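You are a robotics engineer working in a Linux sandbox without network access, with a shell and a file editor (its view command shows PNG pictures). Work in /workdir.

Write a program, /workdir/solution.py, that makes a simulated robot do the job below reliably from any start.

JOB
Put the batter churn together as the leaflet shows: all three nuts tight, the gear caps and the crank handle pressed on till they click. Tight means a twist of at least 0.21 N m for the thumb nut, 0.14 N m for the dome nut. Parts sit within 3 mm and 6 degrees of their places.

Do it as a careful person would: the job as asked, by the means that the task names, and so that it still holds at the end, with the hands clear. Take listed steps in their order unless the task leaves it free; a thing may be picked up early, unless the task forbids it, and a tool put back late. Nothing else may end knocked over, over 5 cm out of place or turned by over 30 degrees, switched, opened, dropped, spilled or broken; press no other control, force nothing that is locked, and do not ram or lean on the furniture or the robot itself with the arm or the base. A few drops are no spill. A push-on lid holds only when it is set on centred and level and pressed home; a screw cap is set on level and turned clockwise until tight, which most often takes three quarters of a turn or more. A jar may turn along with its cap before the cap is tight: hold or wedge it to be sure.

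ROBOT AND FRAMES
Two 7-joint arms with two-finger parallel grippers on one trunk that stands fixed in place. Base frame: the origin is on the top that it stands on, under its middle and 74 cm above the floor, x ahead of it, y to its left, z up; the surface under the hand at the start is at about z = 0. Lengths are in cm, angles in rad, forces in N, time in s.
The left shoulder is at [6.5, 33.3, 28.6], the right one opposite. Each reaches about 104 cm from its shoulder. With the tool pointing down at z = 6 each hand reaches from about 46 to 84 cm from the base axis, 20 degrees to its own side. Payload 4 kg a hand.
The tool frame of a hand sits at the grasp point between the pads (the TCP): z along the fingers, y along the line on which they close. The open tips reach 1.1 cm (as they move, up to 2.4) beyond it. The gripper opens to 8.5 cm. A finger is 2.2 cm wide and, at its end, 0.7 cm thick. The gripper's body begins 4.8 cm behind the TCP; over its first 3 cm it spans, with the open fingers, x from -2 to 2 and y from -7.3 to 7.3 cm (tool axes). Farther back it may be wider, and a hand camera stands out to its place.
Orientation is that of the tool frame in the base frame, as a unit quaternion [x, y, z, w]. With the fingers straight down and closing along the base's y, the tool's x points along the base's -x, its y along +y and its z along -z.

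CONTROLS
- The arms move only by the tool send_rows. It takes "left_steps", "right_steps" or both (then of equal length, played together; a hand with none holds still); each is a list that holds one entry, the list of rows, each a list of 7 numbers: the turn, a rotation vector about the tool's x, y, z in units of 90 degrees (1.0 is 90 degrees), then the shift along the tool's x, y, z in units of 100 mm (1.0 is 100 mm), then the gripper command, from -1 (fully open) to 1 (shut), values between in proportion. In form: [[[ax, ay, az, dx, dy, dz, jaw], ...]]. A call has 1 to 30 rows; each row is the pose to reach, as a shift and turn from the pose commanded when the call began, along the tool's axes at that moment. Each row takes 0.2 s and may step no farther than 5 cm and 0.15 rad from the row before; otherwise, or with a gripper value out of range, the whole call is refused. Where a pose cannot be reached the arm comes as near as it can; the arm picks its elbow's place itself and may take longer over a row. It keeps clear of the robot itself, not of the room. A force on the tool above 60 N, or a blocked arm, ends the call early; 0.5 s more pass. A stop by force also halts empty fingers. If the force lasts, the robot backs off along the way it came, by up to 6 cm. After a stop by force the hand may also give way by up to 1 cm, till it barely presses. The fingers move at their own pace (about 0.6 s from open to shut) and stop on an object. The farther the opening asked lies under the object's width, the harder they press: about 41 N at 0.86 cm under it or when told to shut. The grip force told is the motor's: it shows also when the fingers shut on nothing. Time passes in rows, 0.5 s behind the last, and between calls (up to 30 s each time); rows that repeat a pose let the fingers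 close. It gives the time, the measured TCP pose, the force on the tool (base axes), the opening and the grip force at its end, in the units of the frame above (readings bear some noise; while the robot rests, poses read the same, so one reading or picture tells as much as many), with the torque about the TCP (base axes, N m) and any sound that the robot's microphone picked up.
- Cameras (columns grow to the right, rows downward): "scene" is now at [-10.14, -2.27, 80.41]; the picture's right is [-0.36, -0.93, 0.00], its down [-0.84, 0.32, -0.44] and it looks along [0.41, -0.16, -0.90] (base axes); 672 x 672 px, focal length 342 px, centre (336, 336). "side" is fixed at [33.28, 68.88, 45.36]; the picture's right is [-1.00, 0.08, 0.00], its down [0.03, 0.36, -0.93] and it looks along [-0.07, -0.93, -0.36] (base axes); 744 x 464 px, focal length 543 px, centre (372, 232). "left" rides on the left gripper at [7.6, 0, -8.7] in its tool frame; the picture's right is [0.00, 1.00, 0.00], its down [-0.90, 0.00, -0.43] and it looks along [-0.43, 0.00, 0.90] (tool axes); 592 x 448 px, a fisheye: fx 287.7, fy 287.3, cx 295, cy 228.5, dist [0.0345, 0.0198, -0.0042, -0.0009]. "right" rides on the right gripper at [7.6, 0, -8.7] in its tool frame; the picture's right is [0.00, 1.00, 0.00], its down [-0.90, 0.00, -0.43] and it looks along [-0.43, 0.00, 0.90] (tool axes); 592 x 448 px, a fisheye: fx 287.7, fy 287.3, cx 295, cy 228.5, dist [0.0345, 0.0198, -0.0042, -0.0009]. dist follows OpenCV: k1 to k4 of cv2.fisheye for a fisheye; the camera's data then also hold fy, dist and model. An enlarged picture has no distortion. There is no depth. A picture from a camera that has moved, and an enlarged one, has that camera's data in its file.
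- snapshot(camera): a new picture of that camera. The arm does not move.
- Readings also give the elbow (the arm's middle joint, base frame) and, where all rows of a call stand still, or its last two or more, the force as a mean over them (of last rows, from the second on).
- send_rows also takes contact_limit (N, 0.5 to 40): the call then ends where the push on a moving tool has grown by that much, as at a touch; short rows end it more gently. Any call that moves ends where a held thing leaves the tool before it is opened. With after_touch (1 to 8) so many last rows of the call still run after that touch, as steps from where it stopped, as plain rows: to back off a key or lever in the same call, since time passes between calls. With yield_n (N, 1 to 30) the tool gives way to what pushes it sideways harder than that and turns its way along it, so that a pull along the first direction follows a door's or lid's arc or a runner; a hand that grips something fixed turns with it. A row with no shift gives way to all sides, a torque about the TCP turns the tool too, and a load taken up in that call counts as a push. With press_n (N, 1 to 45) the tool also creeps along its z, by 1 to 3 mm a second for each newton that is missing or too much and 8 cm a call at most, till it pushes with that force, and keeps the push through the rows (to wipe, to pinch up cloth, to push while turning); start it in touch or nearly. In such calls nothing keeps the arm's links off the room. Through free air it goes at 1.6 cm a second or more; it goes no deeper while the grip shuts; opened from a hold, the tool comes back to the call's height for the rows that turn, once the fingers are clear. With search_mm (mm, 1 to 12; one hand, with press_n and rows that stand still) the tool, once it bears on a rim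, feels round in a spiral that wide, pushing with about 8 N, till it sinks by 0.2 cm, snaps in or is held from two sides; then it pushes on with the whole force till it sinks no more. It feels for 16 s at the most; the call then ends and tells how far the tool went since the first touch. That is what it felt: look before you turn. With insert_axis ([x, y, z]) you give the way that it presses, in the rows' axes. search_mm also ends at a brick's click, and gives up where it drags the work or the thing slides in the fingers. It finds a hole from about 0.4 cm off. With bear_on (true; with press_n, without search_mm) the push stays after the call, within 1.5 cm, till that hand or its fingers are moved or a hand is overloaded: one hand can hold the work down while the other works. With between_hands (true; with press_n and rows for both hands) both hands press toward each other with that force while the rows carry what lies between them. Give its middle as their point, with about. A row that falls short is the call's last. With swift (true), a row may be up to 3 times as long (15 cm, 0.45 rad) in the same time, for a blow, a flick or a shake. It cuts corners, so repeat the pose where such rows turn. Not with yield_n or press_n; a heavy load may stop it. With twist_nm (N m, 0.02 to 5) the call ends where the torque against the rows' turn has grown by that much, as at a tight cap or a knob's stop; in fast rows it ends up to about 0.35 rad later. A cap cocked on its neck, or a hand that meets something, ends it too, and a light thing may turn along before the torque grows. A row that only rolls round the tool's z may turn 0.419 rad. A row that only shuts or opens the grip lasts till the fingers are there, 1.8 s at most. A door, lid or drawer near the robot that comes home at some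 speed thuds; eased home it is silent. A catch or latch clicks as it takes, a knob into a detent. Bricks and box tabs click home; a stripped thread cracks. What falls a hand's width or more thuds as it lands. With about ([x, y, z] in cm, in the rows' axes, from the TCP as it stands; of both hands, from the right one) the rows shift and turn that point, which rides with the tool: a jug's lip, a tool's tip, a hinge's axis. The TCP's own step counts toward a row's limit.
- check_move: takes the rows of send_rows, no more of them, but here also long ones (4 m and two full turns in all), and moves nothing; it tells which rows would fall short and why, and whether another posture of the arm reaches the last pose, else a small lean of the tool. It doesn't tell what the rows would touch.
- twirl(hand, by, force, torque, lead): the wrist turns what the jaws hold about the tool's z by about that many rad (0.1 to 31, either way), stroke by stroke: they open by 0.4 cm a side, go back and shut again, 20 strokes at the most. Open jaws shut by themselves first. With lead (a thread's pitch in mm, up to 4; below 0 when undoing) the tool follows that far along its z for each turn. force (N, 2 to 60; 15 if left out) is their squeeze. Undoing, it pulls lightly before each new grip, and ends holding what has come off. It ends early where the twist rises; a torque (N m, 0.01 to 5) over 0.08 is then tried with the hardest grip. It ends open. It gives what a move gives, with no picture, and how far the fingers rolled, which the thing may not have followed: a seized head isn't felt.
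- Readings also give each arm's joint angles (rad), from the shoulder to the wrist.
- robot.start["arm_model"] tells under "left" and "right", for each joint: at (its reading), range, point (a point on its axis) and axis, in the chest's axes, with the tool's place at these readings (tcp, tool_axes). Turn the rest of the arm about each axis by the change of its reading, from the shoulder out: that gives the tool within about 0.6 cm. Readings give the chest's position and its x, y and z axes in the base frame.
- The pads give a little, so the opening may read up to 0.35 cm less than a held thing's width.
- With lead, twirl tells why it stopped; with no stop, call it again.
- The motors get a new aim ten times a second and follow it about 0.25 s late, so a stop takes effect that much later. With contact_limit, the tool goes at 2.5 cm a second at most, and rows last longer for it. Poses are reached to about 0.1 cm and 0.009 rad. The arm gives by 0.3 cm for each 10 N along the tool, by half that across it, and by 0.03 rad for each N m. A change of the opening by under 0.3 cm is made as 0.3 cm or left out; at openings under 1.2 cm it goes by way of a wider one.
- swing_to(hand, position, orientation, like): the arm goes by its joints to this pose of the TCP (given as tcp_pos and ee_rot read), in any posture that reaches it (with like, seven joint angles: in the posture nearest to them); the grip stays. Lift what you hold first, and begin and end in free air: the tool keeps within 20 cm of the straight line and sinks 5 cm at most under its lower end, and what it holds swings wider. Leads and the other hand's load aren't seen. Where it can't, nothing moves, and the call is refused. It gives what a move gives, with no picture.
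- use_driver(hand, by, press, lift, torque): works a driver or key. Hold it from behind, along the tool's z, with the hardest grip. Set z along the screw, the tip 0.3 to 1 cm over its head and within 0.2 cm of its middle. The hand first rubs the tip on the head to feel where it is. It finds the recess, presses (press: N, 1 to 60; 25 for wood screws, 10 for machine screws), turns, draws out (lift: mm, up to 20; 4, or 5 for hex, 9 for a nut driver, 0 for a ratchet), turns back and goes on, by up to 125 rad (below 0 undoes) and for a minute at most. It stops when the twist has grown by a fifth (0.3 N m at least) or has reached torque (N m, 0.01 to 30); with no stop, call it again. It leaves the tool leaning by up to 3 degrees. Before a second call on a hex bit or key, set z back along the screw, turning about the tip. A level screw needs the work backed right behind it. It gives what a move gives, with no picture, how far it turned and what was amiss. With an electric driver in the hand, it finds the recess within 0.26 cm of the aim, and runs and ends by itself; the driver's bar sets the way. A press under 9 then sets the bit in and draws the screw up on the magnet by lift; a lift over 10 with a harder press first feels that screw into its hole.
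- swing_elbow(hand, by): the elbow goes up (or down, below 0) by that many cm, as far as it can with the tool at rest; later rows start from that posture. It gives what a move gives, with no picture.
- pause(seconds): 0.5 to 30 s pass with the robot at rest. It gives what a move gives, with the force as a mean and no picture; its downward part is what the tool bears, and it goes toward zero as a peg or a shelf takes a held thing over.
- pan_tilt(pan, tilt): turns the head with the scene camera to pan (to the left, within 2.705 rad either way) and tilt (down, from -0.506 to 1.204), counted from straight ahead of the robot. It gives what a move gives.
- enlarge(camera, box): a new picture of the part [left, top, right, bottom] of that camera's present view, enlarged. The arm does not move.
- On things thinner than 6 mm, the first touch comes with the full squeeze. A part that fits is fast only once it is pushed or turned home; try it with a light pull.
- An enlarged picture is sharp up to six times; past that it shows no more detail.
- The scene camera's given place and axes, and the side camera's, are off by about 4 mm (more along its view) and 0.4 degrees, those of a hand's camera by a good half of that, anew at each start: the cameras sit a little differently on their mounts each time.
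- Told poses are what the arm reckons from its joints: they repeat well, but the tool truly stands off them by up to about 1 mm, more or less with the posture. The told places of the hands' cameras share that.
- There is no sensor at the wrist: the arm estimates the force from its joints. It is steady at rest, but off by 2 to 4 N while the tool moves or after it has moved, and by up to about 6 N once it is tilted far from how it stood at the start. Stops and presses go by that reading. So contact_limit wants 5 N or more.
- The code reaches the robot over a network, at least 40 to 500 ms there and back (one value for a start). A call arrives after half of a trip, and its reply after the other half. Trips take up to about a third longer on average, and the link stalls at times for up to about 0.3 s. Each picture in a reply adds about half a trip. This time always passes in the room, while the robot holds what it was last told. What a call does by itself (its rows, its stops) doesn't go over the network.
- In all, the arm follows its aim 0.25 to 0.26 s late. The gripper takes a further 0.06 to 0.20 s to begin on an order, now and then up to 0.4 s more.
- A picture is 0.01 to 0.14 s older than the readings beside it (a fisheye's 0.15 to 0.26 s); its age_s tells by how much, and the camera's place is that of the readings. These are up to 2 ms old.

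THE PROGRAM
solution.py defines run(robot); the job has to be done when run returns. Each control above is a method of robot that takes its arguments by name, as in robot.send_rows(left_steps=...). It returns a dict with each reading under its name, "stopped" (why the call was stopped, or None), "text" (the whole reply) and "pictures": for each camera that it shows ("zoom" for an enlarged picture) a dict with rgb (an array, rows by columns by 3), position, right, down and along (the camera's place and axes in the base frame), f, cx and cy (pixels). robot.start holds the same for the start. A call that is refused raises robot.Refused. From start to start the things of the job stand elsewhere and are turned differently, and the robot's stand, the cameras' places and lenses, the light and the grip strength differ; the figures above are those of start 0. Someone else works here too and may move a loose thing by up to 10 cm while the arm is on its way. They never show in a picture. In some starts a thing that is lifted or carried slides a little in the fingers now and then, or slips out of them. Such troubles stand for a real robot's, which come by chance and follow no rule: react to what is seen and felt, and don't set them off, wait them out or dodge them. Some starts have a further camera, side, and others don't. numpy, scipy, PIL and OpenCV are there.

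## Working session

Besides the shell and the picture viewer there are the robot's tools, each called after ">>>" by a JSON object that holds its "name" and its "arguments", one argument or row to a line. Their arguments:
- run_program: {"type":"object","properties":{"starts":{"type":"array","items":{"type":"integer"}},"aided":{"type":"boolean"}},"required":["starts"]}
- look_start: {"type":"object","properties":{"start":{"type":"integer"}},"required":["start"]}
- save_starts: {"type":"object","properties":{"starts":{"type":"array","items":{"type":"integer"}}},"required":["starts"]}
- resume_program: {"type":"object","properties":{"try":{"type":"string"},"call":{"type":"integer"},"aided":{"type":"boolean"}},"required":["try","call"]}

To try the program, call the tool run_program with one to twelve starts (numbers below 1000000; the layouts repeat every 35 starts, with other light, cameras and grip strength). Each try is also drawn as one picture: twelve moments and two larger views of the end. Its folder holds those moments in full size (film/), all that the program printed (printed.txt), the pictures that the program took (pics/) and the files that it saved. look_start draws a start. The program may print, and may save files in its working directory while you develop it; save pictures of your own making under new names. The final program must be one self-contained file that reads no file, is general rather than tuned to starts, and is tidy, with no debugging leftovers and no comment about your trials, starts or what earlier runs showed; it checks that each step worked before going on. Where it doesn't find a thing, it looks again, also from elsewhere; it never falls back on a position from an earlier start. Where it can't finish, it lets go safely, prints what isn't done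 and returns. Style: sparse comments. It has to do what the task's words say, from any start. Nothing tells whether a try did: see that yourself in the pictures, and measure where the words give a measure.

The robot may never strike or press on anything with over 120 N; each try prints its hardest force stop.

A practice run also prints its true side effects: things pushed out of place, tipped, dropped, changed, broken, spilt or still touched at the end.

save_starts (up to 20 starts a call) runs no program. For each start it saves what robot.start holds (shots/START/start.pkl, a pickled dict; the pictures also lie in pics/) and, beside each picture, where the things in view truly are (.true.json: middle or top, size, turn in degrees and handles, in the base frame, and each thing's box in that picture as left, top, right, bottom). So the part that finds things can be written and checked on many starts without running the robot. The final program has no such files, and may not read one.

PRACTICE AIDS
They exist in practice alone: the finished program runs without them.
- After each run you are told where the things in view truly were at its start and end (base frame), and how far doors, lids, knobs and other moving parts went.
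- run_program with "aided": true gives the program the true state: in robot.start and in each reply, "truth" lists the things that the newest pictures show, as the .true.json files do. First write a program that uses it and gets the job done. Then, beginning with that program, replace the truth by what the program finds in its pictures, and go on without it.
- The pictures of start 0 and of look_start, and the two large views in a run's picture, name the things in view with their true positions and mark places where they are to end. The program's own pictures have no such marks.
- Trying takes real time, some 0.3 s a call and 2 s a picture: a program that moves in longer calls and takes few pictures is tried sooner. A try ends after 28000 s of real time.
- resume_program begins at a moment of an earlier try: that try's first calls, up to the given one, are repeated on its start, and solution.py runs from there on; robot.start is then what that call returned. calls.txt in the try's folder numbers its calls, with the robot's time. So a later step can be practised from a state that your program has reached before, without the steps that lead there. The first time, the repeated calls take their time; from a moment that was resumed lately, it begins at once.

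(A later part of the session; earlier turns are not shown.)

```bash
cd /workdir && cat src/h_job.py
```

```text
# ---------------------------------------------------------------- picking and placing

APPROACH_SLACK, RELEASE_SLACK, HOME = 1.7, 0.9, 0.28
OFFSETS = np.array([(x, y, z) for x, y, _ in lattice(7, 3.5) if np.hypot(x, y) < 8 for z in (0, 1.5, 3, 5.5, 8.5, 12)])
STILL = np.zeros((8, 6))

Plan = collections.namedtuple("Plan", "cost hand thing grasp")


def raised(pose, height):
    return shift(z=height) @ pose


def backed(kind, tool):
    """The tool drawn back till its fingers are off a part."""
    return tool @ shift(z=min(-1.5, kind.lowest - kind.top - 0.7))


def matched(pose, like, keys):
    """The pose turned about its z, as far as the part's symmetry allows, to lie nearest to another."""
    angle = yaw_of(inverse(pose) @ like)
    return pose @ turn(UP, angle - wrap(angle, 2 * PI / keys) if keys else angle)


def differs(a, b, distance, angle):
    change = six_of(inverse(a) @ b)
    return np.linalg.norm(change[:3]) > distance or np.linalg.norm(change[3:]) > angle


class Planner:
    """Finds out how a thing can be taken and left, with the other arm parked."""

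    def __init__(self, worker, thing):
        self.thing, self.kind, self.known, self.chance = thing, thing.kind, {}, worker.chance
        self.spaces = {hand: Space(worker.scene, hand, [thing], hand.other.linkage.solve(worker.parking(hand.other)))
                       for hand in worker.hands}

    def easiest(self, hand, poses, grasp, slack, rise):
        """The cost of the best tool pose for a grasp on the thing in one of some poses, and that tool pose."""
        key = hand.side, poses[0].tobytes(), grasp.tobytes(), slack
        if key in self.known:
        space, options, opening, best = self.spaces[hand], [], self.kind.width + slack, (np.inf, None)
        for pose, twin in itertools.product(poses, self.kind.symmetries):
            tool = pose @ twin @ grasp
            joints = hand.linkage.solve(tool, 0.35) if tool[2, 2] < -0.25 else None
            if joints is not None:
                lean = PI - tilt_of(tool)
                cost = 1.2 * lean + 0.6 * lean ** 2 + 3 * tool[2, 1] ** 2 + 0.12 * joints[6] ** 2 + 0.1 * joints[4] ** 2
                options.append((cost + self.chance(), tool, joints))
        for cost, tool, joints in sorted(options, key=lambda option: option[0]):
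            if cost >= best[0]:
                break
            gap = space.gap(joints, opening, tool)
            for pose in (backed(self.kind, tool), raised(tool, rise)):
                if gap > 0.1:
                    gap = min(gap, space.reach(pose, opening)[1])
            cost += 3 * max(0, 1.0 - gap) ** 2 + 12 * max(0, 0.4 - gap)
            if gap > 0.1 and cost < best[0]:
                best = cost, tool
        self.known[key] = best
        return best

    def leaving(self, hand, grasp, seat):
        return self.easiest(hand, [seat.pose @ way for way in seat.ways], grasp, RELEASE_SLACK, seat.entry + 3)

    def plan(self, pose, seat, leans):
        """The best way to take the thing from a pose to a seat (or just to grip it), if there is one."""
        kind, best = self.kind, None
        level = pose if kind.keys or tilt_of(pose) < 0.3 else along(pose[:3, 3], pose[:3, 2], UP)
        rise = next(iter(self.spaces.values())).way_out(apply(pose, kind.shape.cloud))
        for lean, hand, side in itertools.product(leans, self.spaces, kind.sides):
            if best and best.cost < 1.2 * abs(lean) * (1 + pose[2, 2]):
                continue
            grasp = side @ pinch(kind.width, kind.lowest, lean)
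            cost, tool = self.easiest(hand, [level], grasp, APPROACH_SLACK, rise)
            if tool is not None:
                cost += 0.5 * (lean < 0) + (self.leaving(hand, grasp, seat)[0] if seat else 0)
                if cost < (best.cost if best else np.inf):
                    best = Plan(cost, hand, self.thing, inverse(pose) @ tool)
        return best


class Handler(Worker):
    def stations(self, hand, hover, points, opening, without, height):
        """A far tool pose, about that much over the hover, and a near one, from which the points show in two directions."""
        space, cover, middle = Space(self.scene, hand), self.scene.cover(without, points.mean(0)), points.mean(0)
        screen = finger_shape(opening) + (hand.load.kind.shape.moved(hand.grip) if hand.load else Shape())
        eye, options = hand.mount[:3, 3], []
        for offset in OFFSETS:
            pose = frame(offset) @ hover
            local = apply(inverse(pose), points)
            seen = hand.lens.shows(local, 25) & ~screen.hides(local, eye, -0.1) & ~cover.hides(points, apply(pose, eye))
            options.append((seen.mean() + 0.3 * self.chance(), offset, unit(apply(pose, eye) - middle), pose))

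        def best(merit, toward):
            for option in sorted(options, key=lambda option: merit(*option[:3]), reverse=True):
                if space.reach(option[3], opening, hand.load_points)[1] > 0.5 or not option[1].any():
                    if space.straight(option[3], toward, opening, hand.load_points) > least:
                        return option
            raise Trouble("there is no room to look")

        least = min(0.3, space.reach(hover, opening, hand.load_points)[1] - 0.1)
        near = best(lambda seen, offset, sight: seen - 0.035 * np.linalg.norm(offset), hover)
        far = best(lambda seen, offset, sight: seen + min(np.arccos(min(1, sight @ near[2])), 0.6) + 0.3 * sight[2]
                   + 0.12 * min(offset[2], height) - 0.015 * np.linalg.norm(offset), near[3])
        return far[3], near[3]

    def approach(self, plan):
        """Looks at a thing from two places and brings the open fingers round it; returns the pose meant for the tool."""
        hand, thing, kind = plan.hand, plan.thing, plan.thing.kind
        expected, opening = thing.pose, kind.width + APPROACH_SLACK
        self.park(hand.other)
        far, near = self.stations(hand, backed(kind, expected @ plan.grasp), apply(expected, kind.outline.edges[::4, 0]),
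                                  opening, [thing], 5.5)
        hand.open(opening)
        self.travel(hand, far)
        if thing.fitted and self.track(hand):
            raise Trouble("the churn has moved")
        cover, level = self.scene.cover([thing], thing.middle), kind.spread is FLAT and tilt_of(expected) < 0.05
        views = hand.inspect(expected, kind.spots + (0, 0, 0, 0.8))
        fit = recognise(kind, views, [expected], 1.2, 0.2, cover)
        dbg('far', kind.name, views and views[0].n, round(fit.score, 2), fit.count, six_of(inverse(expected) @ fit.pose))
        if fit.score < Scene.LIKELY:
            raise Lost(thing, "is not where it was")
        if differs(expected, matched(fit.pose, expected, kind.keys), 1.0, 0.25):
            thing.pose = fit.pose
            raise Trouble(f"the {kind.name} has moved")
        hand.move(frame(fit.pose[:3, 3] - expected[:3, 3]) @ near)
        last = hand.inspect(fit.pose, kind.spots)
        height = self.scene.floor(fit.pose[:3, 3]) if expected[2, 3] < 1 else expected[2, 3]
        prior = upright((*fit.pose[:2, 3], height), yaw_of(fit.pose)) if level else fit.pose
        fit = Fit(kind.shape, views + last, fit.pose, FLAT if level else LOOSE, 0.3, cover, prior)
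        check = Fit(kind.shape, last, fit.pose, 0.1 * np.array(LOOSE), 0.1, cover) if last else fit
        dbg('near', last and last[-1].n, round(fit.score, 2), fit.count, round(check.score, 2), fit.pose[:3, 3], 'tilt', round(tilt_of(fit.pose), 3))
        if fit.score < Scene.LIKELY or check.score < 0.65 * fit.score:
            raise Lost(thing, "is not where it was")
        thing.pose = fit.pose
        tool = matched(fit.pose, expected, kind.keys) @ plan.grasp
        hand.move(backed(kind, tool))
        if hand.move(tool, 0.4, contact_limit=9):
            raise Trouble(f"the fingers met something at the {kind.name}")
        return tool

    def take(self, plan):
        hand, thing, tool = plan.hand, plan.thing, self.approach(plan)
        hand.open(0)
        dbg('grip', hand.opening)
        if not max(0.5 * thing.kind.width, thing.kind.width - 0.4) < hand.opening < thing.kind.width + 0.45:
            raise Trouble(f"the {thing.kind.name} is not rightly in the fingers")
        hand.load, hand.grip = thing, shift(y=-(inverse(hand.pose) @ tool)[1, 3]) @ inverse(hand.pose) @ thing.pose
        self.lift(hand)
        self.gauge(hand)

    def lift(self, hand):
        if hand.move(raised(hand.aim, Space(self.scene, hand).way_out(apply(hand.pose, hand.load_points))), 0.5, contact_limit=20):
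            raise Trouble(f"the {hand.load.kind.name} is caught")

    @staticmethod
    def gauge(hand):
        """Measures how the load sits in the fingers; a change is believed only where it fits clearly better."""
        kind, pads = hand.load.kind, hand.pose @ shift(z=1.5)
        views = hand.inspect(hand.pose @ hand.grip, kind.spots + (0, 0, 0, 0.3))
        shape = kind.shape.moved(shift(z=-1.5) @ hand.grip)
        fits = [Fit(shape, views, pads, (0.01, 0.03, 0.005, 0.003, 0.002, 0.01), 0.1),
                Fit(shape, views, pads, (0.1, 0.06, 0.02, 0.02, 0.03, 0.04), 0.25),
                locate(shape, views, [pads @ turn(Y, pitch) for pitch in np.linspace(-0.4, 0.4, 21)],
                       lattice(1.0, 0.1, (pads[:3, 0], pads[:3, 2])), 0.1, (0.15, 0.06, 0.1, 0.02, 0.05, 0.04), keep=5)]
        fit = fits[np.argmax([fit.score - doubt for fit, doubt in zip(fits, (0, 0.04, 0.14))])]
        dbg('held', views[0].n, [round(f.score, 2) for f in fits], fits.index(fit), six_of(inverse(pads) @ fit.pose) * 10)
        if fit.score < 0.3:
            raise Trouble(f"the {kind.name} has shifted in the fingers")
        hand.grip = inverse(hand.pose) @ fit.pose @ shift(z=-1.5) @ hand.grip

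    def track(self, hand):
        """Checks where the churn stands now; returns whether it has moved."""
        foot, view = self.scene.one(FOOT), hand.glance()
        parts = [thing for thing in self.scene.things if thing.fitted]
        large = [thing for thing in parts if thing.kind in LARGE]
        shape = sum((thing.body for thing in parts if thing in large or thing.kind is THUMB_NUT), Shape()).moved(inverse(foot.pose))
        for thing in parts:
            shape.solids += [] if thing in large else thing.body.moved(inverse(foot.pose)).solids
        if hand.load:
            view.screen = view.screen + hand.load.kind.shape.moved(hand.pose @ hand.grip)
        spread = (0.5, 0.5, 0.05, 0.002, 0.002, 0.05)
        fit = Fit(shape, [view], foot.pose, spread, 0.5)
        dbg('track', view.n, round(fit.score, 2), fit.count, six_of(inverse(foot.pose) @ fit.pose) * 10)
        if fit.score < 0.45:
            poses = [frame(spot) @ foot.pose @ turn(UP, yaw) for spot in lattice(8, 8) for yaw in np.arange(-PI / 2, PI / 2, 0.08)]
            other = locate(shape, [view], poses, lattice(4, 0.5), 0.5, spread, keep=8)
            dbg('retrack', round(other.score, 2), other.count, six_of(inverse(foot.pose) @ other.pose) * 10)
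            if other.score > fit.score + 0.15 and other.count > 110:
                fit = other
        if fit.score < 0.35 or fit.count < 30:
            raise Lost(foot, "does not show where it was")
        before = foot.pose
        motion = upright((*fit.pose[:2, 3], before[2, 3]), yaw_of(fit.pose)) @ inverse(before)
        for thing in parts:
            thing.pose = motion @ thing.pose
        return differs(before, foot.pose, 0.5, 0.04)

    def find_churn(self):
        for hand, pose in self.lookouts(self.scene.one(FOOT).middle):
            self.park(hand.other)
            self.travel(hand, pose)
            with contextlib.suppress(Lost):
                return self.track(hand)
        raise Trouble("the churn is not to be seen")

    def respin(self, hand, thing):
        """Measures how a fitted part that spins freely stands now; returns whether it has turned."""
        kind, before = thing.kind, thing.pose
        views = hand.inspect(before, kind.spots)
        cover = self.scene.cover([thing, hand.load]) + hand.load.kind.shape.moved(hand.pose @ hand.grip)
        fit = spun(kind, views, before, (0.1, 0.1, 0.03, 0.02, 0.05, 0.05), cover)
        dbg('respin', views and views[0].n, round(fit.score, 2), fit.count, six_of(inverse(before) @ fit.pose) * 10)
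        if fit.score > 0.3:
            thing.pose = frame(before[:3, 3], fit.pose[:3, :3]) if kind is CRANK else upright(before[:3, 3], yaw_of(fit.pose))
        return differs(before, thing.pose, 1, 0.15)

    def line_up(self, hand, seat):
        """Brings the load over its seat; returns the load's pose once seated."""
        thing, kind = hand.load, hand.load.kind
        marks = seat.marks.edges[:, 0]
        marks = marks[(np.linalg.norm(marks[:, None] - seat.spots[:, :3], axis=-1) < 0.7 * seat.spots[:, 3]).any(1)]
        top = max(part.pose[2, 3] + part.kind.top for part in self.scene.things if part.fitted)
        for _ in range(4):
            before, goal = seat.pose, Planner(self, thing).leaving(hand, inverse(hand.grip), seat)[1]
            if goal is None:
                break
            sitting, hover = inverse(before) @ goal @ hand.grip, raised(goal, seat.entry + 0.6)
            far, near = self.stations(hand, hover, apply(before, marks[::len(marks) // 40 + 1]), hand.opening,
                                      [thing, seat.host], max(3, top + 1.5 - apply(hover, hand.load_points)[:, 2].min()))
            self.travel(hand, far)
            if self.track(hand) or seat.host.kind in SMALL and kind is not CAP and self.respin(hand, seat.host):
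                continue
            place = seat.pose
            views = hand.inspect(place, seat.spots)
            hand.move(frame(place[:3, 3] - before[:3, 3]) @ near, 1.5)
            views += hand.inspect(place, seat.spots)
            for view in views:
                view.screen = view.screen + kind.shape.moved(view.tool @ hand.grip)
            fit = locate(seat.marks, views, [place], lattice(0.42, 0.06), 0.06, (0.3, 0.3, 0.08, 0.002, 0.002, 0.05),
                         self.scene.cover([thing, seat.host], place[:3, 3]))
            dbg('seat', views[0].n, round(fit.score, 2), fit.count, six_of(inverse(place) @ fit.pose) * 10)
            if fit.score < 0.33:
                continue
            seated, grip = fit.pose @ sitting, hand.grip
            hand.move(raised(seated @ inverse(grip), seat.entry + 0.6), 1.0)
            self.gauge(hand)
            if not differs(inverse(grip), inverse(hand.grip), 0.3, 0.06):
                hand.settle(raised(seated @ inverse(hand.grip), seat.entry + 0.35))
                return seated
        raise Trouble(f"the {kind.name} cannot be brought over its place")

    @staticmethod
    def lower(hand, goal, height, pace, limit=7):
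        """Goes straight down to a height over the goal; returns whether it touched something before."""
        return hand.pose[2, 3] > goal[2, 3] + height + 0.05 and hand.move(raised(goal, height), pace, contact_limit=limit)

    def insert(self, hand, goal, seat):
        """Lowers the load into its seat, feeling for the way in if it is held up; returns whether it is home."""
        hand.heard, down = "", (-goal[2, :3]).tolist()
        legs = [(seat.entry - 1.2, 0.09), (1.5, 0.35)] * (seat.entry > 3) + [(-0.3, 0.09)]
        any(self.lower(hand, goal, height, pace) for height, pace in legs)
        dbg('lowered', round(hand.pose[2, 3] - goal[2, 3], 2), (hand.pose - goal)[:2, 3] * 10)
        for _ in range(2):
            height = hand.pose[2, 3] - goal[2, 3]
            if height > seat.play:
                hand.rows(STILL, press_n=10, search_mm=3, insert_axis=down)
                dbg('searched', round(hand.pose[2, 3] - goal[2, 3], 2), (hand.pose - goal)[:2, 3] * 10)
                if hand.pose[2, 3] - goal[2, 3] > height - 0.15:
                    break
        if hand.pose[2, 3] - goal[2, 3] > seat.play:
            return False
        for force in (16, 25, 36) * seat.clicks:
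            if not hand.clicked:
                hand.rows(STILL, press_n=force, insert_axis=down)
        return hand.clicked or not seat.clicks

    @staticmethod
    def let_go(hand):
        thing, hand.load = hand.load, None
        thing.pose = hand.pose @ hand.grip
        hand.open(thing.kind.width + RELEASE_SLACK)
        hand.move(backed(thing.kind, hand.aim) @ shift(z=-1), 0.8)

    def confirm(self, hand, thing, seated):
        """Looks whether a part sits as meant; if not, notes how it does sit."""
        kind, cover = thing.kind, self.scene.cover([thing], thing.middle)
        views = hand.inspect(seated, kind.spots)
        fit = spun(kind, views, seated @ turn(Y, 0.1 * (kind is CRANK)), (0.06, 0.06, 0.2, 0.02, 0.02, 0.06), cover)
        dbg('confirm', views[0].n, round(fit.score, 2), fit.count, six_of(inverse(seated) @ fit.pose) * 10, fit.pose[:3, 3])
        if fit.score > 0.33 and np.linalg.norm((fit.pose - seated)[:3, 3]) < 0.33 and tilt_of(fit.pose) < 0.14:
            return fit.pose
        tries = [raised(seated, z) @ turn(heading(k * PI / 4), tilt) for z in np.arange(0, 2.5, 0.4)
                 for k, tilt in [(0, 0), *itertools.product(range(8), (0.1, 0.25))]]
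        thing.pose = locate(kind.shape, views, tries, lattice(0.6, 0.2), 0.2, LOOSE, cover, 6).pose
        raise Trouble(f"the {kind.name} does not sit in its place")

    def bare_places(self, thing):
        """Seats on the bare table, the handiest first."""
        kind, (far, right) = thing.kind, self.scene.walls
        others = cKDTree(np.r_[self.scene.points([thing]), self.scene.clutter][:, :2])
        spots = lattice(60, 3) + (36, 0, 0)
        spots = spots[(spots[:, 0] > 17) & (spots[:, 0] < far - 8) & (abs(spots[:, 1] - right - 60) < 50)]
        room = others.query(spots[:, :2])[0] - kind.radius
        tray = self.scene.one(TRAY)
        if tray:
            room[(abs(apply(inverse(tray.pose), spots)[:, :2]) < TRAY.size).all(1)] = 0
        order = np.argsort(np.linalg.norm(spots - (thing.middle + (38, 0, 0)) / 2, axis=1) - 3 * np.minimum(room, 8))
        for spot in spots[order][room[order] > 2][:60:2]:
            for way in turns(2 if kind.rest[2, 2] > 0.9 else 8):
                yield Seat(None, frame(spot - apply(way @ kind.rest, kind.middle) * (1, 1, 0)) @ way @ kind.rest)

    def set_down(self, hand, places=()):
        """Lays the load on the table: at one of these places, or else wherever there is room."""
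        planner = Planner(self, hand.load)
        for place in itertools.chain(places, self.bare_places(hand.load)):
            goal = planner.leaving(hand, inverse(hand.grip), place)[1]
            if goal is None or cKDTree(self.scene.clutter).query(place.pose[:3, 3])[0] < 3:
                continue
            goal = raised(goal, -apply(goal, hand.load_points)[:, 2].min())
            self.travel(hand, raised(goal, 3.5))
            self.lower(hand, goal, 1.5, 0.4) or self.lower(hand, goal, -0.15, 0.1, 6)
            if hand.pose[2, 3] - goal[2, 3] < 0.7:
                return self.let_go(hand)
            self.scene.clutter = np.r_[self.scene.clutter, apply(goal, hand.load_points)]
            self.lift(hand)
        raise Trouble(f"there is no room to put the {hand.load.kind.name} down")

    def choose(self, kind, seat):
        """A plan for a loose thing of the kind; it is first moved if no hand can do it in one go."""
        planners = [Planner(self, thing) for thing in self.scene.loose(kind)]
        plans = [plan for plan in (planner.plan(planner.thing.pose, seat, kind.leans) for planner in planners) if plan]
        if plans:
            return min(plans, key=lambda plan: plan.cost)
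        options = []
        for planner in planners:
            for place in self.bare_places(planner.thing):
                second = planner.plan(place.pose, seat, kind.leans)
                first = second and planner.plan(planner.thing.pose, place, kind.leans + (-1.5,))
                if first:
                    options.append((first.cost + second.cost, first, place))
                    if len(options) % 6 == 0:
                        break
        if not options:
            raise Trouble(f"no hand can bring the {kind.name} to its place")
        cost, first, place = min(options, key=lambda option: option[0])
        dbg('===== stage', kind.name, first.hand.side, round(first.cost, 2), round(cost, 2), first.thing.middle, place.pose[:3, 3])
        self.take(first)
        self.set_down(first.hand, [place])
        plan = Planner(self, first.thing).plan(first.thing.pose, seat, kind.leans)
        if not plan:
            raise Trouble(f"the {kind.name} lies awkwardly")
        return plan

    def fit(self, kind, seat):
        """Takes a part and puts it into its seat."""
        if not self.scene.loose(kind):
            self.explore(kind)
        plan = self.choose(kind, seat)
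        hand, thing = plan.hand, plan.thing
        dbg('=====', kind.name, hand.side, round(plan.cost, 2), 'lean', round(PI - tilt_of(plan.grasp), 2), thing.middle)
        self.take(plan)
        for _ in range(3):
            seated = self.line_up(hand, seat)
            if self.insert(hand, seated @ inverse(hand.grip), seat):
                break
            self.lift(hand)
        else:
            raise Trouble(f"the {kind.name} does not go home")
        self.let_go(hand)
        found = seated if seat.clicks else self.confirm(hand, thing, seated)
        thing.pose = upright((*(found if kind is BRIDGE else seat.pose)[:2, 3], seat.pose[2, 3]), yaw_of(found))
        thing.fitted, thing.score = True, 1.0
        return thing
```

```bash
cd /workdir && cat src/i_run.py src/g_robot.py src/f_plan.py
```

```text
# ---------------------------------------------------------------- the job

TRIES = 7
THREAD_PITCH_MM = 1.5


class Assembler(Handler):
    def clear_hands(self):
        """After a mishap: puts down what is held and gets the fingers out of the things."""
        for hand in self.hands:
            if hand.load:
                self.lift(hand)
                self.set_down(hand)
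            elif Space(self.scene, hand).gap(hand.joints, hand.opening) < 1.5:
                hand.open(max(hand.opening, hand.spread))
                hand.move(hand.aim @ shift(z=-4.5), 0.5, contact_limit=15)

    def persist(self, step, *arguments):
        """Does a step, setting things right and trying again when it goes wrong."""
        lost = None
        for self.failures in range(TRIES):
            try:
                if self.failures:
                    self.clear_hands()
                if lost and not lost.fitted:
                    self.search(lost)
                elif lost:
                    self.find_churn()
                lost = None
                return step(*arguments)
            except Trouble as trouble:
                print(f"Trouble: {trouble}")
                dbg('TROUBLE', trouble)
                lost = trouble.thing if isinstance(trouble, Lost) else lost
        raise Trouble(f"it went wrong {TRIES} times")

    def tighten(self, nut, height, torque):
        """Runs a nut down its thread to that height and tightens it."""
        kind = nut.kind
        plan = Planner(self, nut).plan(nut.pose, None, (0,))
        if not plan:
            raise Trouble(f"no hand reaches the {kind.name} from above")
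        dbg('===== tighten', plan.hand.side, round(plan.cost, 2))
        hand, place = plan.hand, nut.pose
        lowest = self.approach(plan)[2, 3] - nut.pose[2, 3] + height
        tight, rolled = False, 0.0
        while not tight and rolled < 55:
            reply = hand.call("twirl", hand=hand.side, by=31, force=15, torque=torque, lead=THREAD_PITCH_MM)
            tight, rolled = "torque asked" in (reply["stopped"] or ""), rolled + max(reply.get("fingers rolled", 0), 5)
            if reply["stopped"] and not tight:
                break
            if not tight and hand.pose[2, 3] < lowest:
                hand.move(raised(hand.pose, lowest - hand.pose[2, 3] + 0.1))
        hand.move(backed(kind, hand.aim) @ shift(z=-1), 0.8)
        seated = upright((*nut.pose[:2, 3], height), yaw_of(nut.pose))
        tries = [raised(seated, z) @ twin for z in np.arange(0, 1, 0.1) for twin in kind.twins or [np.eye(4)]]
        fit = locate(kind.shape, hand.inspect(seated, kind.spots), tries, np.zeros((1, 3)), 0.08,
                     (0.03, 0.03, 0.2, 0.01, 0.01, 0.1), self.scene.cover([nut]))
        dbg('tightened', tight, round(rolled, 1), round(fit.score, 2), (fit.pose - seated)[:3, 3] * 10)
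        nut.pose = upright((*place[:2, 3], max(height, fit.pose[2, 3])), yaw_of(fit.pose))
        if not tight or fit.score > 0.33 and fit.pose[2, 3] > height + HOME:
            raise Trouble(f"the {kind.name} is not tight on its seat")

    def put(self, kind, host, offset, entry, spots, **options):
        part = self.persist(self.fit, kind, Seat(host, offset, entry, spots, **options))
        checkpoint(self, kind.name.replace(' ', '') + str(sum(t.fitted for t in self.scene.all(kind))))
        return part

    def screw_on(self, kind, bridge, x, z, thread, marks, torque):
        nut = self.put(kind, bridge, shift(x, 0, z + thread), 0.35, [(0, 0, -0.2, 1.8)],
                       marks=marks.moved(shift(z=-thread)), play=0.17)
        self.persist(self.tighten, nut, bridge.pose[2, 3] + z, torque)
        checkpoint(self, 'tight' + str(sum(t.fitted for t in self.scene.all(kind))) + kind.name[0])

    def assemble(self):
        """Follows the leaflet, telling each step when it is done."""
        self.draw_back()
        self.persist(self.explore, FOOT)
        for hand in (self.right, self.left):
            self.persist(self.calibrate, hand)
        foot = self.scene.one(FOOT)
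        foot.fitted = True
        checkpoint(self, 'calib')
        yield "foot"
        self.put(BOWL, foot, shift(z=BOWL_Z), 1.0, FOOT.spots - (0, 0, BOWL_Z, 0))
        yield "bowl"
        bridge = self.put(BRIDGE, foot, shift(z=BRIDGE_TOP), 2.3, FOOT.spots - (0, 0, BRIDGE_TOP, 0))
        yield "bridge"
        for x in (POST_X, -POST_X):
            self.screw_on(THUMB_NUT, bridge, x, 0, 0.8, stud_shape(), 0.3)
        yield "thumb nuts"
        for x in (SLOT_X, -SLOT_X):
            self.put(WIPER, bridge, shift(x, 0, 0.1), 7.3, [(0, 0, 0, 3)])
        yield "wipers"
        beaters = [self.put(BEATER, bridge, shift(x), 8.85, [(0, 0, 0, 3.2)]) for x in (BEATER_X, -BEATER_X)]
        yield "beaters"
        for beater in beaters:
            self.put(SMALL_GEAR, beater, shift(z=GEAR_Z), 2.45, [(0, 0, 1.2, 2.8)])
        yield "small gears"
        for beater in beaters:
            self.put(CAP, beater, shift(z=CAP_Z), 0.65, [(0, 0, 0.3, 1.8)], clicks=True)
        yield "gear caps"
        gear = self.put(LARGE_GEAR, bridge, shift(z=GEAR_Z), 5.5, [(0, 0, 4.5, 2.5), (0, 0, 0, 2.5)])
        yield "large gear"
        lengthwise = [way for way in turns(4) if abs((inverse(bridge.pose) @ gear.pose @ way)[0, 0]) > 0.7]
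        crank = self.put(CRANK, gear, shift(z=CRANK_Z - GEAR_Z), 2.1, [(0, 0, 0.5, 3.2)], ways=lengthwise)
        yield "crank arm"
        self.screw_on(DOME_NUT, bridge, 0, DOME_Z, 0.6, spindle_tip_shape(), 0.2)
        yield "dome nut"
        self.put(HANDLE, crank, shift(CRANK_REACH, 0, CRANK_THICK), 1.4, [(0, 0, 0.7, 2.0)], clicks=True)
        yield "crank handle"

    def withdraw(self):
        self.persist(self.clear_hands)
        for hand in self.hands:
            self.persist(self.park, hand)


STEPS = ["foot", "bowl", "bridge", "thumb nuts", "wipers", "beaters", "small gears", "gear caps", "large gear",
         "crank arm", "dome nut", "crank handle"]


def run(robot):
    assembler, done = Assembler(robot), []
    try:
        for step in assembler.assemble():
            done.append(step)
        print("The churn is assembled.")
    except Trouble as trouble:
        print(f"Stopped, as {trouble}. Not done: {', '.join(step for step in STEPS if step not in done)}.")
    try:
        assembler.withdraw()
    except Trouble:
        print("The hands could not be parked.")


# ---------------------------------------------------------------- getting about and looking round

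class Worker:
    def __init__(self, robot):
        readings = dict(robot.start)
        self.left, self.right = self.hands = [Hand(robot, side, readings) for side in ("left", "right")]
        self.left.other, self.right.other = self.right, self.left
        self.scene = Scene()
        self.failures, self.dice = 0, np.random.default_rng(0)

    def chance(self):
        """A random cost, so that a step that has failed is next tried in another way."""
        return 0.4 * min(self.failures, 3) * self.dice.random()

    def travel(self, hand, target):
        goal = hand.linkage.solve(target)
        if goal is None:
            raise Trouble("a pose is out of reach")
        for stop in Space(self.scene, hand).route(hand.joints, goal, hand.opening, hand.load_points, self.dice):
            start, done = hand.joints, 0.0
            stride = 1 / (int(abs(stop - start)[:6].max() / 1.1) + 1)
            while done < 0.999:
                joints = start + (stop - start) * (done + stride)
                if hand.swing(target if stop is goal and done + stride > 0.999 else hand.linkage.forward(joints)[0], joints):
                    done += stride
                elif stride < 0.05:
                    raise Trouble("the arm finds no way")
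                else:
                    stride /= 2

    def parking(self, hand):
        """The pose, as far out as the wall lets it, in which an arm waits."""
        outward = 1 if hand is self.left else -1
        space = Space(self.scene, hand)
        for angle in np.arange(1.2, -0.4, -0.15) * outward:
            pose = upright(hand.linkage.shoulder * (1, 1, 0) + 25 * heading(angle) + 35 * UP, angle) @ DOWN
            corners = apply(pose, [(x, y, -8) for x in (-6, 10) for y in (-7.3, 7.3)])
            if space.to_room(corners).min() > 3:
                break
        return pose

    def park(self, hand):
        pose = self.parking(hand)
        if np.linalg.norm(hand.pose[:3, 3] - pose[:3, 3]) > 2:
            self.travel(hand, pose)

    def draw_back(self):
        """Brings both hands out from under the shelf, without rising."""
        for hand in self.hands:
            if hand.pose[0, 3] > 33:
                hand.move(shift(32 - hand.pose[0, 3]) @ hand.pose)

    def lookouts(self, place):
        """Poses from which to look over the table; those round a place come first."""
        places = [(self.left, 30, 32, 0.2), (self.left, 31, 10, -0.1), (self.right, 30, -30, 0.0), (self.right, 32, -48, -0.3),
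                  (self.right, 30, -29, 1.4), (self.right, 44, -30, -0.2), (self.right, 46, -58, 0.3), (self.right, 18, -60, -1.4),
                  (self.right, 30, -14, 2.4), (self.left, 30, 46, -1.0), (self.left, 30, 12, -2.4), (self.left, 42, 34, 0.5)]
        if place is not None:
            hand = min(self.hands, key=lambda hand: abs(apart(hand.linkage.shoulder, place) - 38) + 0.3 * apart(hand.pose[:3, 3], place))
            bearing = np.arctan2(*(place - hand.linkage.shoulder)[1::-1])
            places = ([(hand, *(place - 7 * heading(bearing + yaw))[:2], bearing + yaw) for yaw in (0, 1.6, -1.6)]
                      + sorted(places, key=lambda lookout: apart(lookout[1:3], place)))
        for hand, x, y, yaw in places:
            for z in (34, 29, 25):
                pose = upright((x, y, z), yaw) @ DOWN @ turn(Y, 0.25)
                if Space(self.scene, hand, other_joints=hand.other.linkage.solve(self.parking(hand.other))).reach(pose, 8.5)[1] > 1:
                    yield hand, pose
                    break

    def explore(self, kind, place=None):
        """Looks over the table from one place after another till all things are known, or at least one of this kind."""
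        views, scene = [], self.scene
        for hand, pose in self.lookouts(place):
            if place is not None or Space(scene, hand).reach(pose, 8.5)[1] < 6:
                self.park(hand.other)
            self.travel(hand, pose)
            if hand.opening < 8:
                hand.open(8.5)
            views.append(hand.glance())
            chart = Map(views[-1])
            scene.find_large(chart, views)
            if scene.one(TRAY):
                scene.find_small(chart, hand)
            doubtful = [thing for thing in scene.things if thing.kind in SMALL and thing.score < Scene.SURE]
            dbg('vantage', len(views), 'missing', [k.name for k in scene.missing()], 'doubtful', [t.kind.name for t in doubtful])
            if scene.right_wall and not scene.missing() and (not doubtful or len(views) > 4):
                return
        if not scene.loose(kind):
            raise Trouble(f"no {kind.name} is to be seen")

    def search(self, lost):
        """Forgets the loose things round a lost one and finds them anew."""
        stale = [thing for thing in self.scene.things if not thing.fitted and thing.kind is not LEAFLET
                 and apart(thing.middle, lost.middle) < 14 + thing.kind.radius]
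        self.scene.things = [thing for thing in self.scene.things if thing not in stale]
        self.explore(lost.kind, lost.middle)

    def calibrate(self, hand):
        """Finds how the camera sits on the hand, by turning the hand over the foot."""
        self.park(hand.other)
        foot, base = self.scene.one(FOOT), hand.linkage.shoulder * (1, 1, 0)
        out = foot.pose[:3, 3] - base
        place = base + unit(out) * np.clip(np.linalg.norm(out), 26, 58) + 25 * UP
        bearing, aside = np.arctan2(out[1], out[0]), np.cross(UP, unit(out))
        stations = []
        for roll, step in ((-2.2, 0), (-0.75, 0), (0.75, 0), (2.2, 0), (1.6, 7)):
            poses = [upright(place + side * step * aside, bearing + roll) @ DOWN for side in (1, -1)]
            self.travel(hand, max(poses, key=lambda pose: Space(self.scene, hand).reach(pose, hand.opening)[1]))
            views = [hand.glance()]
            coarse = recognise(FOOT, views, [foot.pose], 1.2, 0.3, self.scene.cover([foot]))
            if coarse.score < 0.3:
                raise Lost(foot, "is not where it was")
            views += hand.inspect(coarse.pose, FOOT.spots)
            fit = locate(FOOT.shape, views, [coarse.pose], lattice(0.4, 0.1, np.eye(3)), 0.1, (0.5, 0.5, 0.5, 0.01, 0.01, 0.02))
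            stations += [(view, fit.pose) for view in views]
        values, start = np.zeros(12), upright(foot.pose[:3, 3] * (1, 1, 0), yaw_of(foot.pose))
        spread = np.array([0.3] * 3 + [0.006] * 3 + [1, 1, 0.005, 0.002, 0.002, 0.05])
        for softness in (3, 1.5, 1):
            found = [matches(FOOT.shape, view, pose, 3 + softness) for view, pose in stations]

            def misses(values):
                camera, placed = MOUNT @ twist(values[:6]), start @ twist(values[6:])
                return np.concatenate([((view.pixels(apply(inverse(view.tool @ camera) @ placed, points)) - uv) * normal).sum(1)
                                       for (view, _), (points, uv, normal, _) in zip(stations, found)])

            weight = np.concatenate([match[3] for match in found])
            values = solve(misses, values, spread, weight, softness, 6)[0]
            for view, _ in stations:
                view.pose = view.tool @ MOUNT @ twist(values[:6])
            stations = [(view, start @ twist(values[6:])) for view, _ in stations]
        quality = Fit(FOOT.shape, [view for view, _ in stations], stations[0][1], FLAT, 0.1).score
        dbg('calib', hand.side, values[:3], values[3:6] * 1000, 'foot', stations[0][1][:3, 3], 'med', np.median(abs(misses(values))).round(2), 'q', round(quality, 2))
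        if quality < 0.5:
            raise Trouble("the views of the foot do not agree")
        hand.mount = MOUNT @ twist(values[:6])
        foot.pose = upright(stations[0][1][:3, 3], yaw_of(stations[0][1]))


# ---------------------------------------------------------------- planning

SHELF_DEPTH, SHELF_LOW, SHELF_HIGH = 25.0, 68.5, 105.0
CORNERS = np.array(list(itertools.product((0, 1), repeat=3)))


def thinned(points, cell):
    return points[np.unique(np.round(points / cell), axis=0, return_index=True)[1]]


class Space:
    """What one arm has to keep clear of."""

    def __init__(self, scene, hand, without=(), other_joints=None):
        self.hand, self.linkage = hand, hand.linkage
        other = hand.other.linkage.shape(hand.other.joints if other_joints is None else other_joints)
        self.things = scene.points([*without, hand.load])
        self.bulk = np.concatenate([other.cloud, MAST.cloud])
        self.coarse = np.concatenate([thinned(self.things, 2.0), self.bulk])
        self.tree = cKDTree(np.concatenate([self.things, self.bulk]))
        self.tray = scene.one(TRAY)
        self.far, self.right = scene.walls

    def to_room(self, points):
        shelf = box_distance(points, np.array([self.far - SHELF_DEPTH, -200, SHELF_LOW]), np.array([200, 200, SHELF_HIGH]))
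        return np.min([shelf, self.far - points[:, 0], points[:, 1] - self.right], 0)

    def to_table(self, points):
        heights = points[:, 2]
        if self.tray:
            half = np.array([*TRAY.size, TRAY_TOP])
            heights = np.minimum(heights, box_distance(apply(inverse(self.tray.pose), points), -half, half))
        return heights.min()

    def way_out(self, points):
        """How far these points have to rise to be clear of what is round them."""
        around = cKDTree(points[:, :2]).query(self.things[:, :2], distance_upper_bound=1.5)[0] < 1.5
        return max(4.5, self.things[around, 2].max(initial=0) + 1.5 - points[:, 2].min())

    def gap(self, joints, opening, tool=None, load=None):
        """The least room round the hand, the arm and the points of a load; bulky things are given more."""
        links = self.linkage.links(joints)
        tool = self.linkage.forward(joints)[0] if tool is None else tool
        boxes, local = hand_boxes(opening), inverse(tool)
        corners = np.where(CORNERS[:, None], boxes[:, 1], boxes[:, 0]).reshape(-1, 3)
        corners = apply(tool, np.r_[corners, corners * (1, -1, 1)])
        gaps = [self.to_room(corners).min() - 0.7, self.to_table(corners) + 0.3]
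        centre = apply(tool, (1, 0, -7))
        for points, extra in ((self.things, 0), (self.bulk, 1.5)):
            near = apply(local, points[((points - centre) ** 2).sum(1) < 15.5 ** 2])
            if len(near):
                near[:, 1] = abs(near[:, 1])
                gaps.append(box_distance(near[:, None], boxes[:, 0], boxes[:, 1]).min() - extra)
        for a, b, radius in links[1:]:
            line = a + np.linspace(0.15, 1, 8)[:, None] * (b - a)
            gaps += [link_distance(self.coarse, a, b).min() - radius - 1.2, self.to_room(line).min() - radius - 0.8]
        front = np.r_[corners, [links[3][0], links[3][1]]]
        body = np.r_[np.zeros(len(corners)), links[3][2], links[3][2]]
        if load is not None:
            load = apply(tool, load)
            gaps += [self.tree.query(load)[0].min(), self.to_table(load) + 0.3, self.to_room(load).min() - 0.7]
            front, body = np.r_[front, load], np.r_[body, np.zeros(len(load))]
        gaps += [(link_distance(front, a, b) - body).min() - radius - 1.5 for a, b, radius in links[:2]]
        return min(gaps)

    def reach(self, tool, opening, load=None):
        """The joint angles for a tool pose and the room there; no room if it is out of reach."""
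        joints = self.linkage.solve(tool)
        return (None, -9.0) if joints is None else (joints, self.gap(joints, opening, tool, load))

    def straight(self, a, b, opening, load=None):
        way = six_of(inverse(a) @ b)
        count = int(np.linalg.norm(way[:3]) / 1.5) + 2
        return min(self.reach(a @ twist(way * share), opening, load)[1] for share in np.linspace(0, 1, count))

    def passable(self, a, b, opening, load):
        count = int(abs((b - a) * (1.5, 1.5, 1.5, 1.5, 1, 1, 0.4)).max() / 0.06) + 3
        ends = [self.gap(joints, opening, load=load) for joints in (a, b)]
        for k in sorted(range(1, count), key=lambda k: k % 4):
            wanted = min(1.8, ends[0] - 0.15 + 0.25 * (k - 1), ends[1] - 0.15 + 0.25 * (count - 1 - k))
            if self.gap(a + (b - a) * k / count, opening, load=load) < wanted:
                return False
        return True

    def waypoints(self, start, goal, dice):
        """Poses over both ends of a way and high over the table; with dice, random ones as well."""
        base = self.linkage.shoulder * (1, 1, 0)
        for joints in (start, goal):
            tool = self.linkage.forward(joints)[0]
            inward = unit((0.8 * base + 28 * X - tool[:3, 3]) * (1, 1, 0))
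            for rise, draw in ((6, 0), (12, 0), (20, 0), (8, 10), (16, 12), (26, 8), (0, 14)):
                yield frame(min(rise, max(0, 36 - tool[2, 3])) * UP + draw * inward) @ tool
            for _ in range(25 if dice else 0):
                offset = dice.uniform((-14, -14, -2), (14, 14, 14))
                yield frame(offset) @ tool @ twist(np.r_[0, 0, 0, dice.normal(0, (0.15, 0.15, 0.5))])
        for angle, radius, z in itertools.product((-0.9, -0.45, 0, 0.45, 0.9), (26, 36), (30, 38)):
            yaw = angle - (start[6] + goal[6]) / 2 * self.linkage.signs[6]
            yield upright(base + radius * heading(angle) + z * UP, yaw) @ DOWN

    def route(self, start, goal, opening, load, dice):
        """Postures that lead from one to another in free air."""
        for poses in (self.waypoints(start, goal, None), self.waypoints(start, goal, dice)):
            nodes = [start, goal] + [joints for joints, gap in (self.reach(pose, opening, load) for pose in poses) if gap > 1.8]
            cost = np.array([[np.linalg.norm(a - b) + 0.3 for b in nodes] for a in nodes])
            checked = set()
            for _ in range(200):
                before = dijkstra(cost, indices=1, return_predecessors=True)[1]
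                if before[0] < 0:
                    break
                path = [0]
                while path[-1] != 1:
                    path.append(before[path[-1]])
                for i, j in zip(path, path[1:]):
                    if (i, j) not in checked and not self.passable(nodes[i], nodes[j], opening, load):
                        cost[i, j] = cost[j, i] = np.inf
                        break
                    checked.add((i, j))
                else:
                    return [nodes[k] for k in path[1:]]
        raise Trouble("there is no free way for the arm")
```

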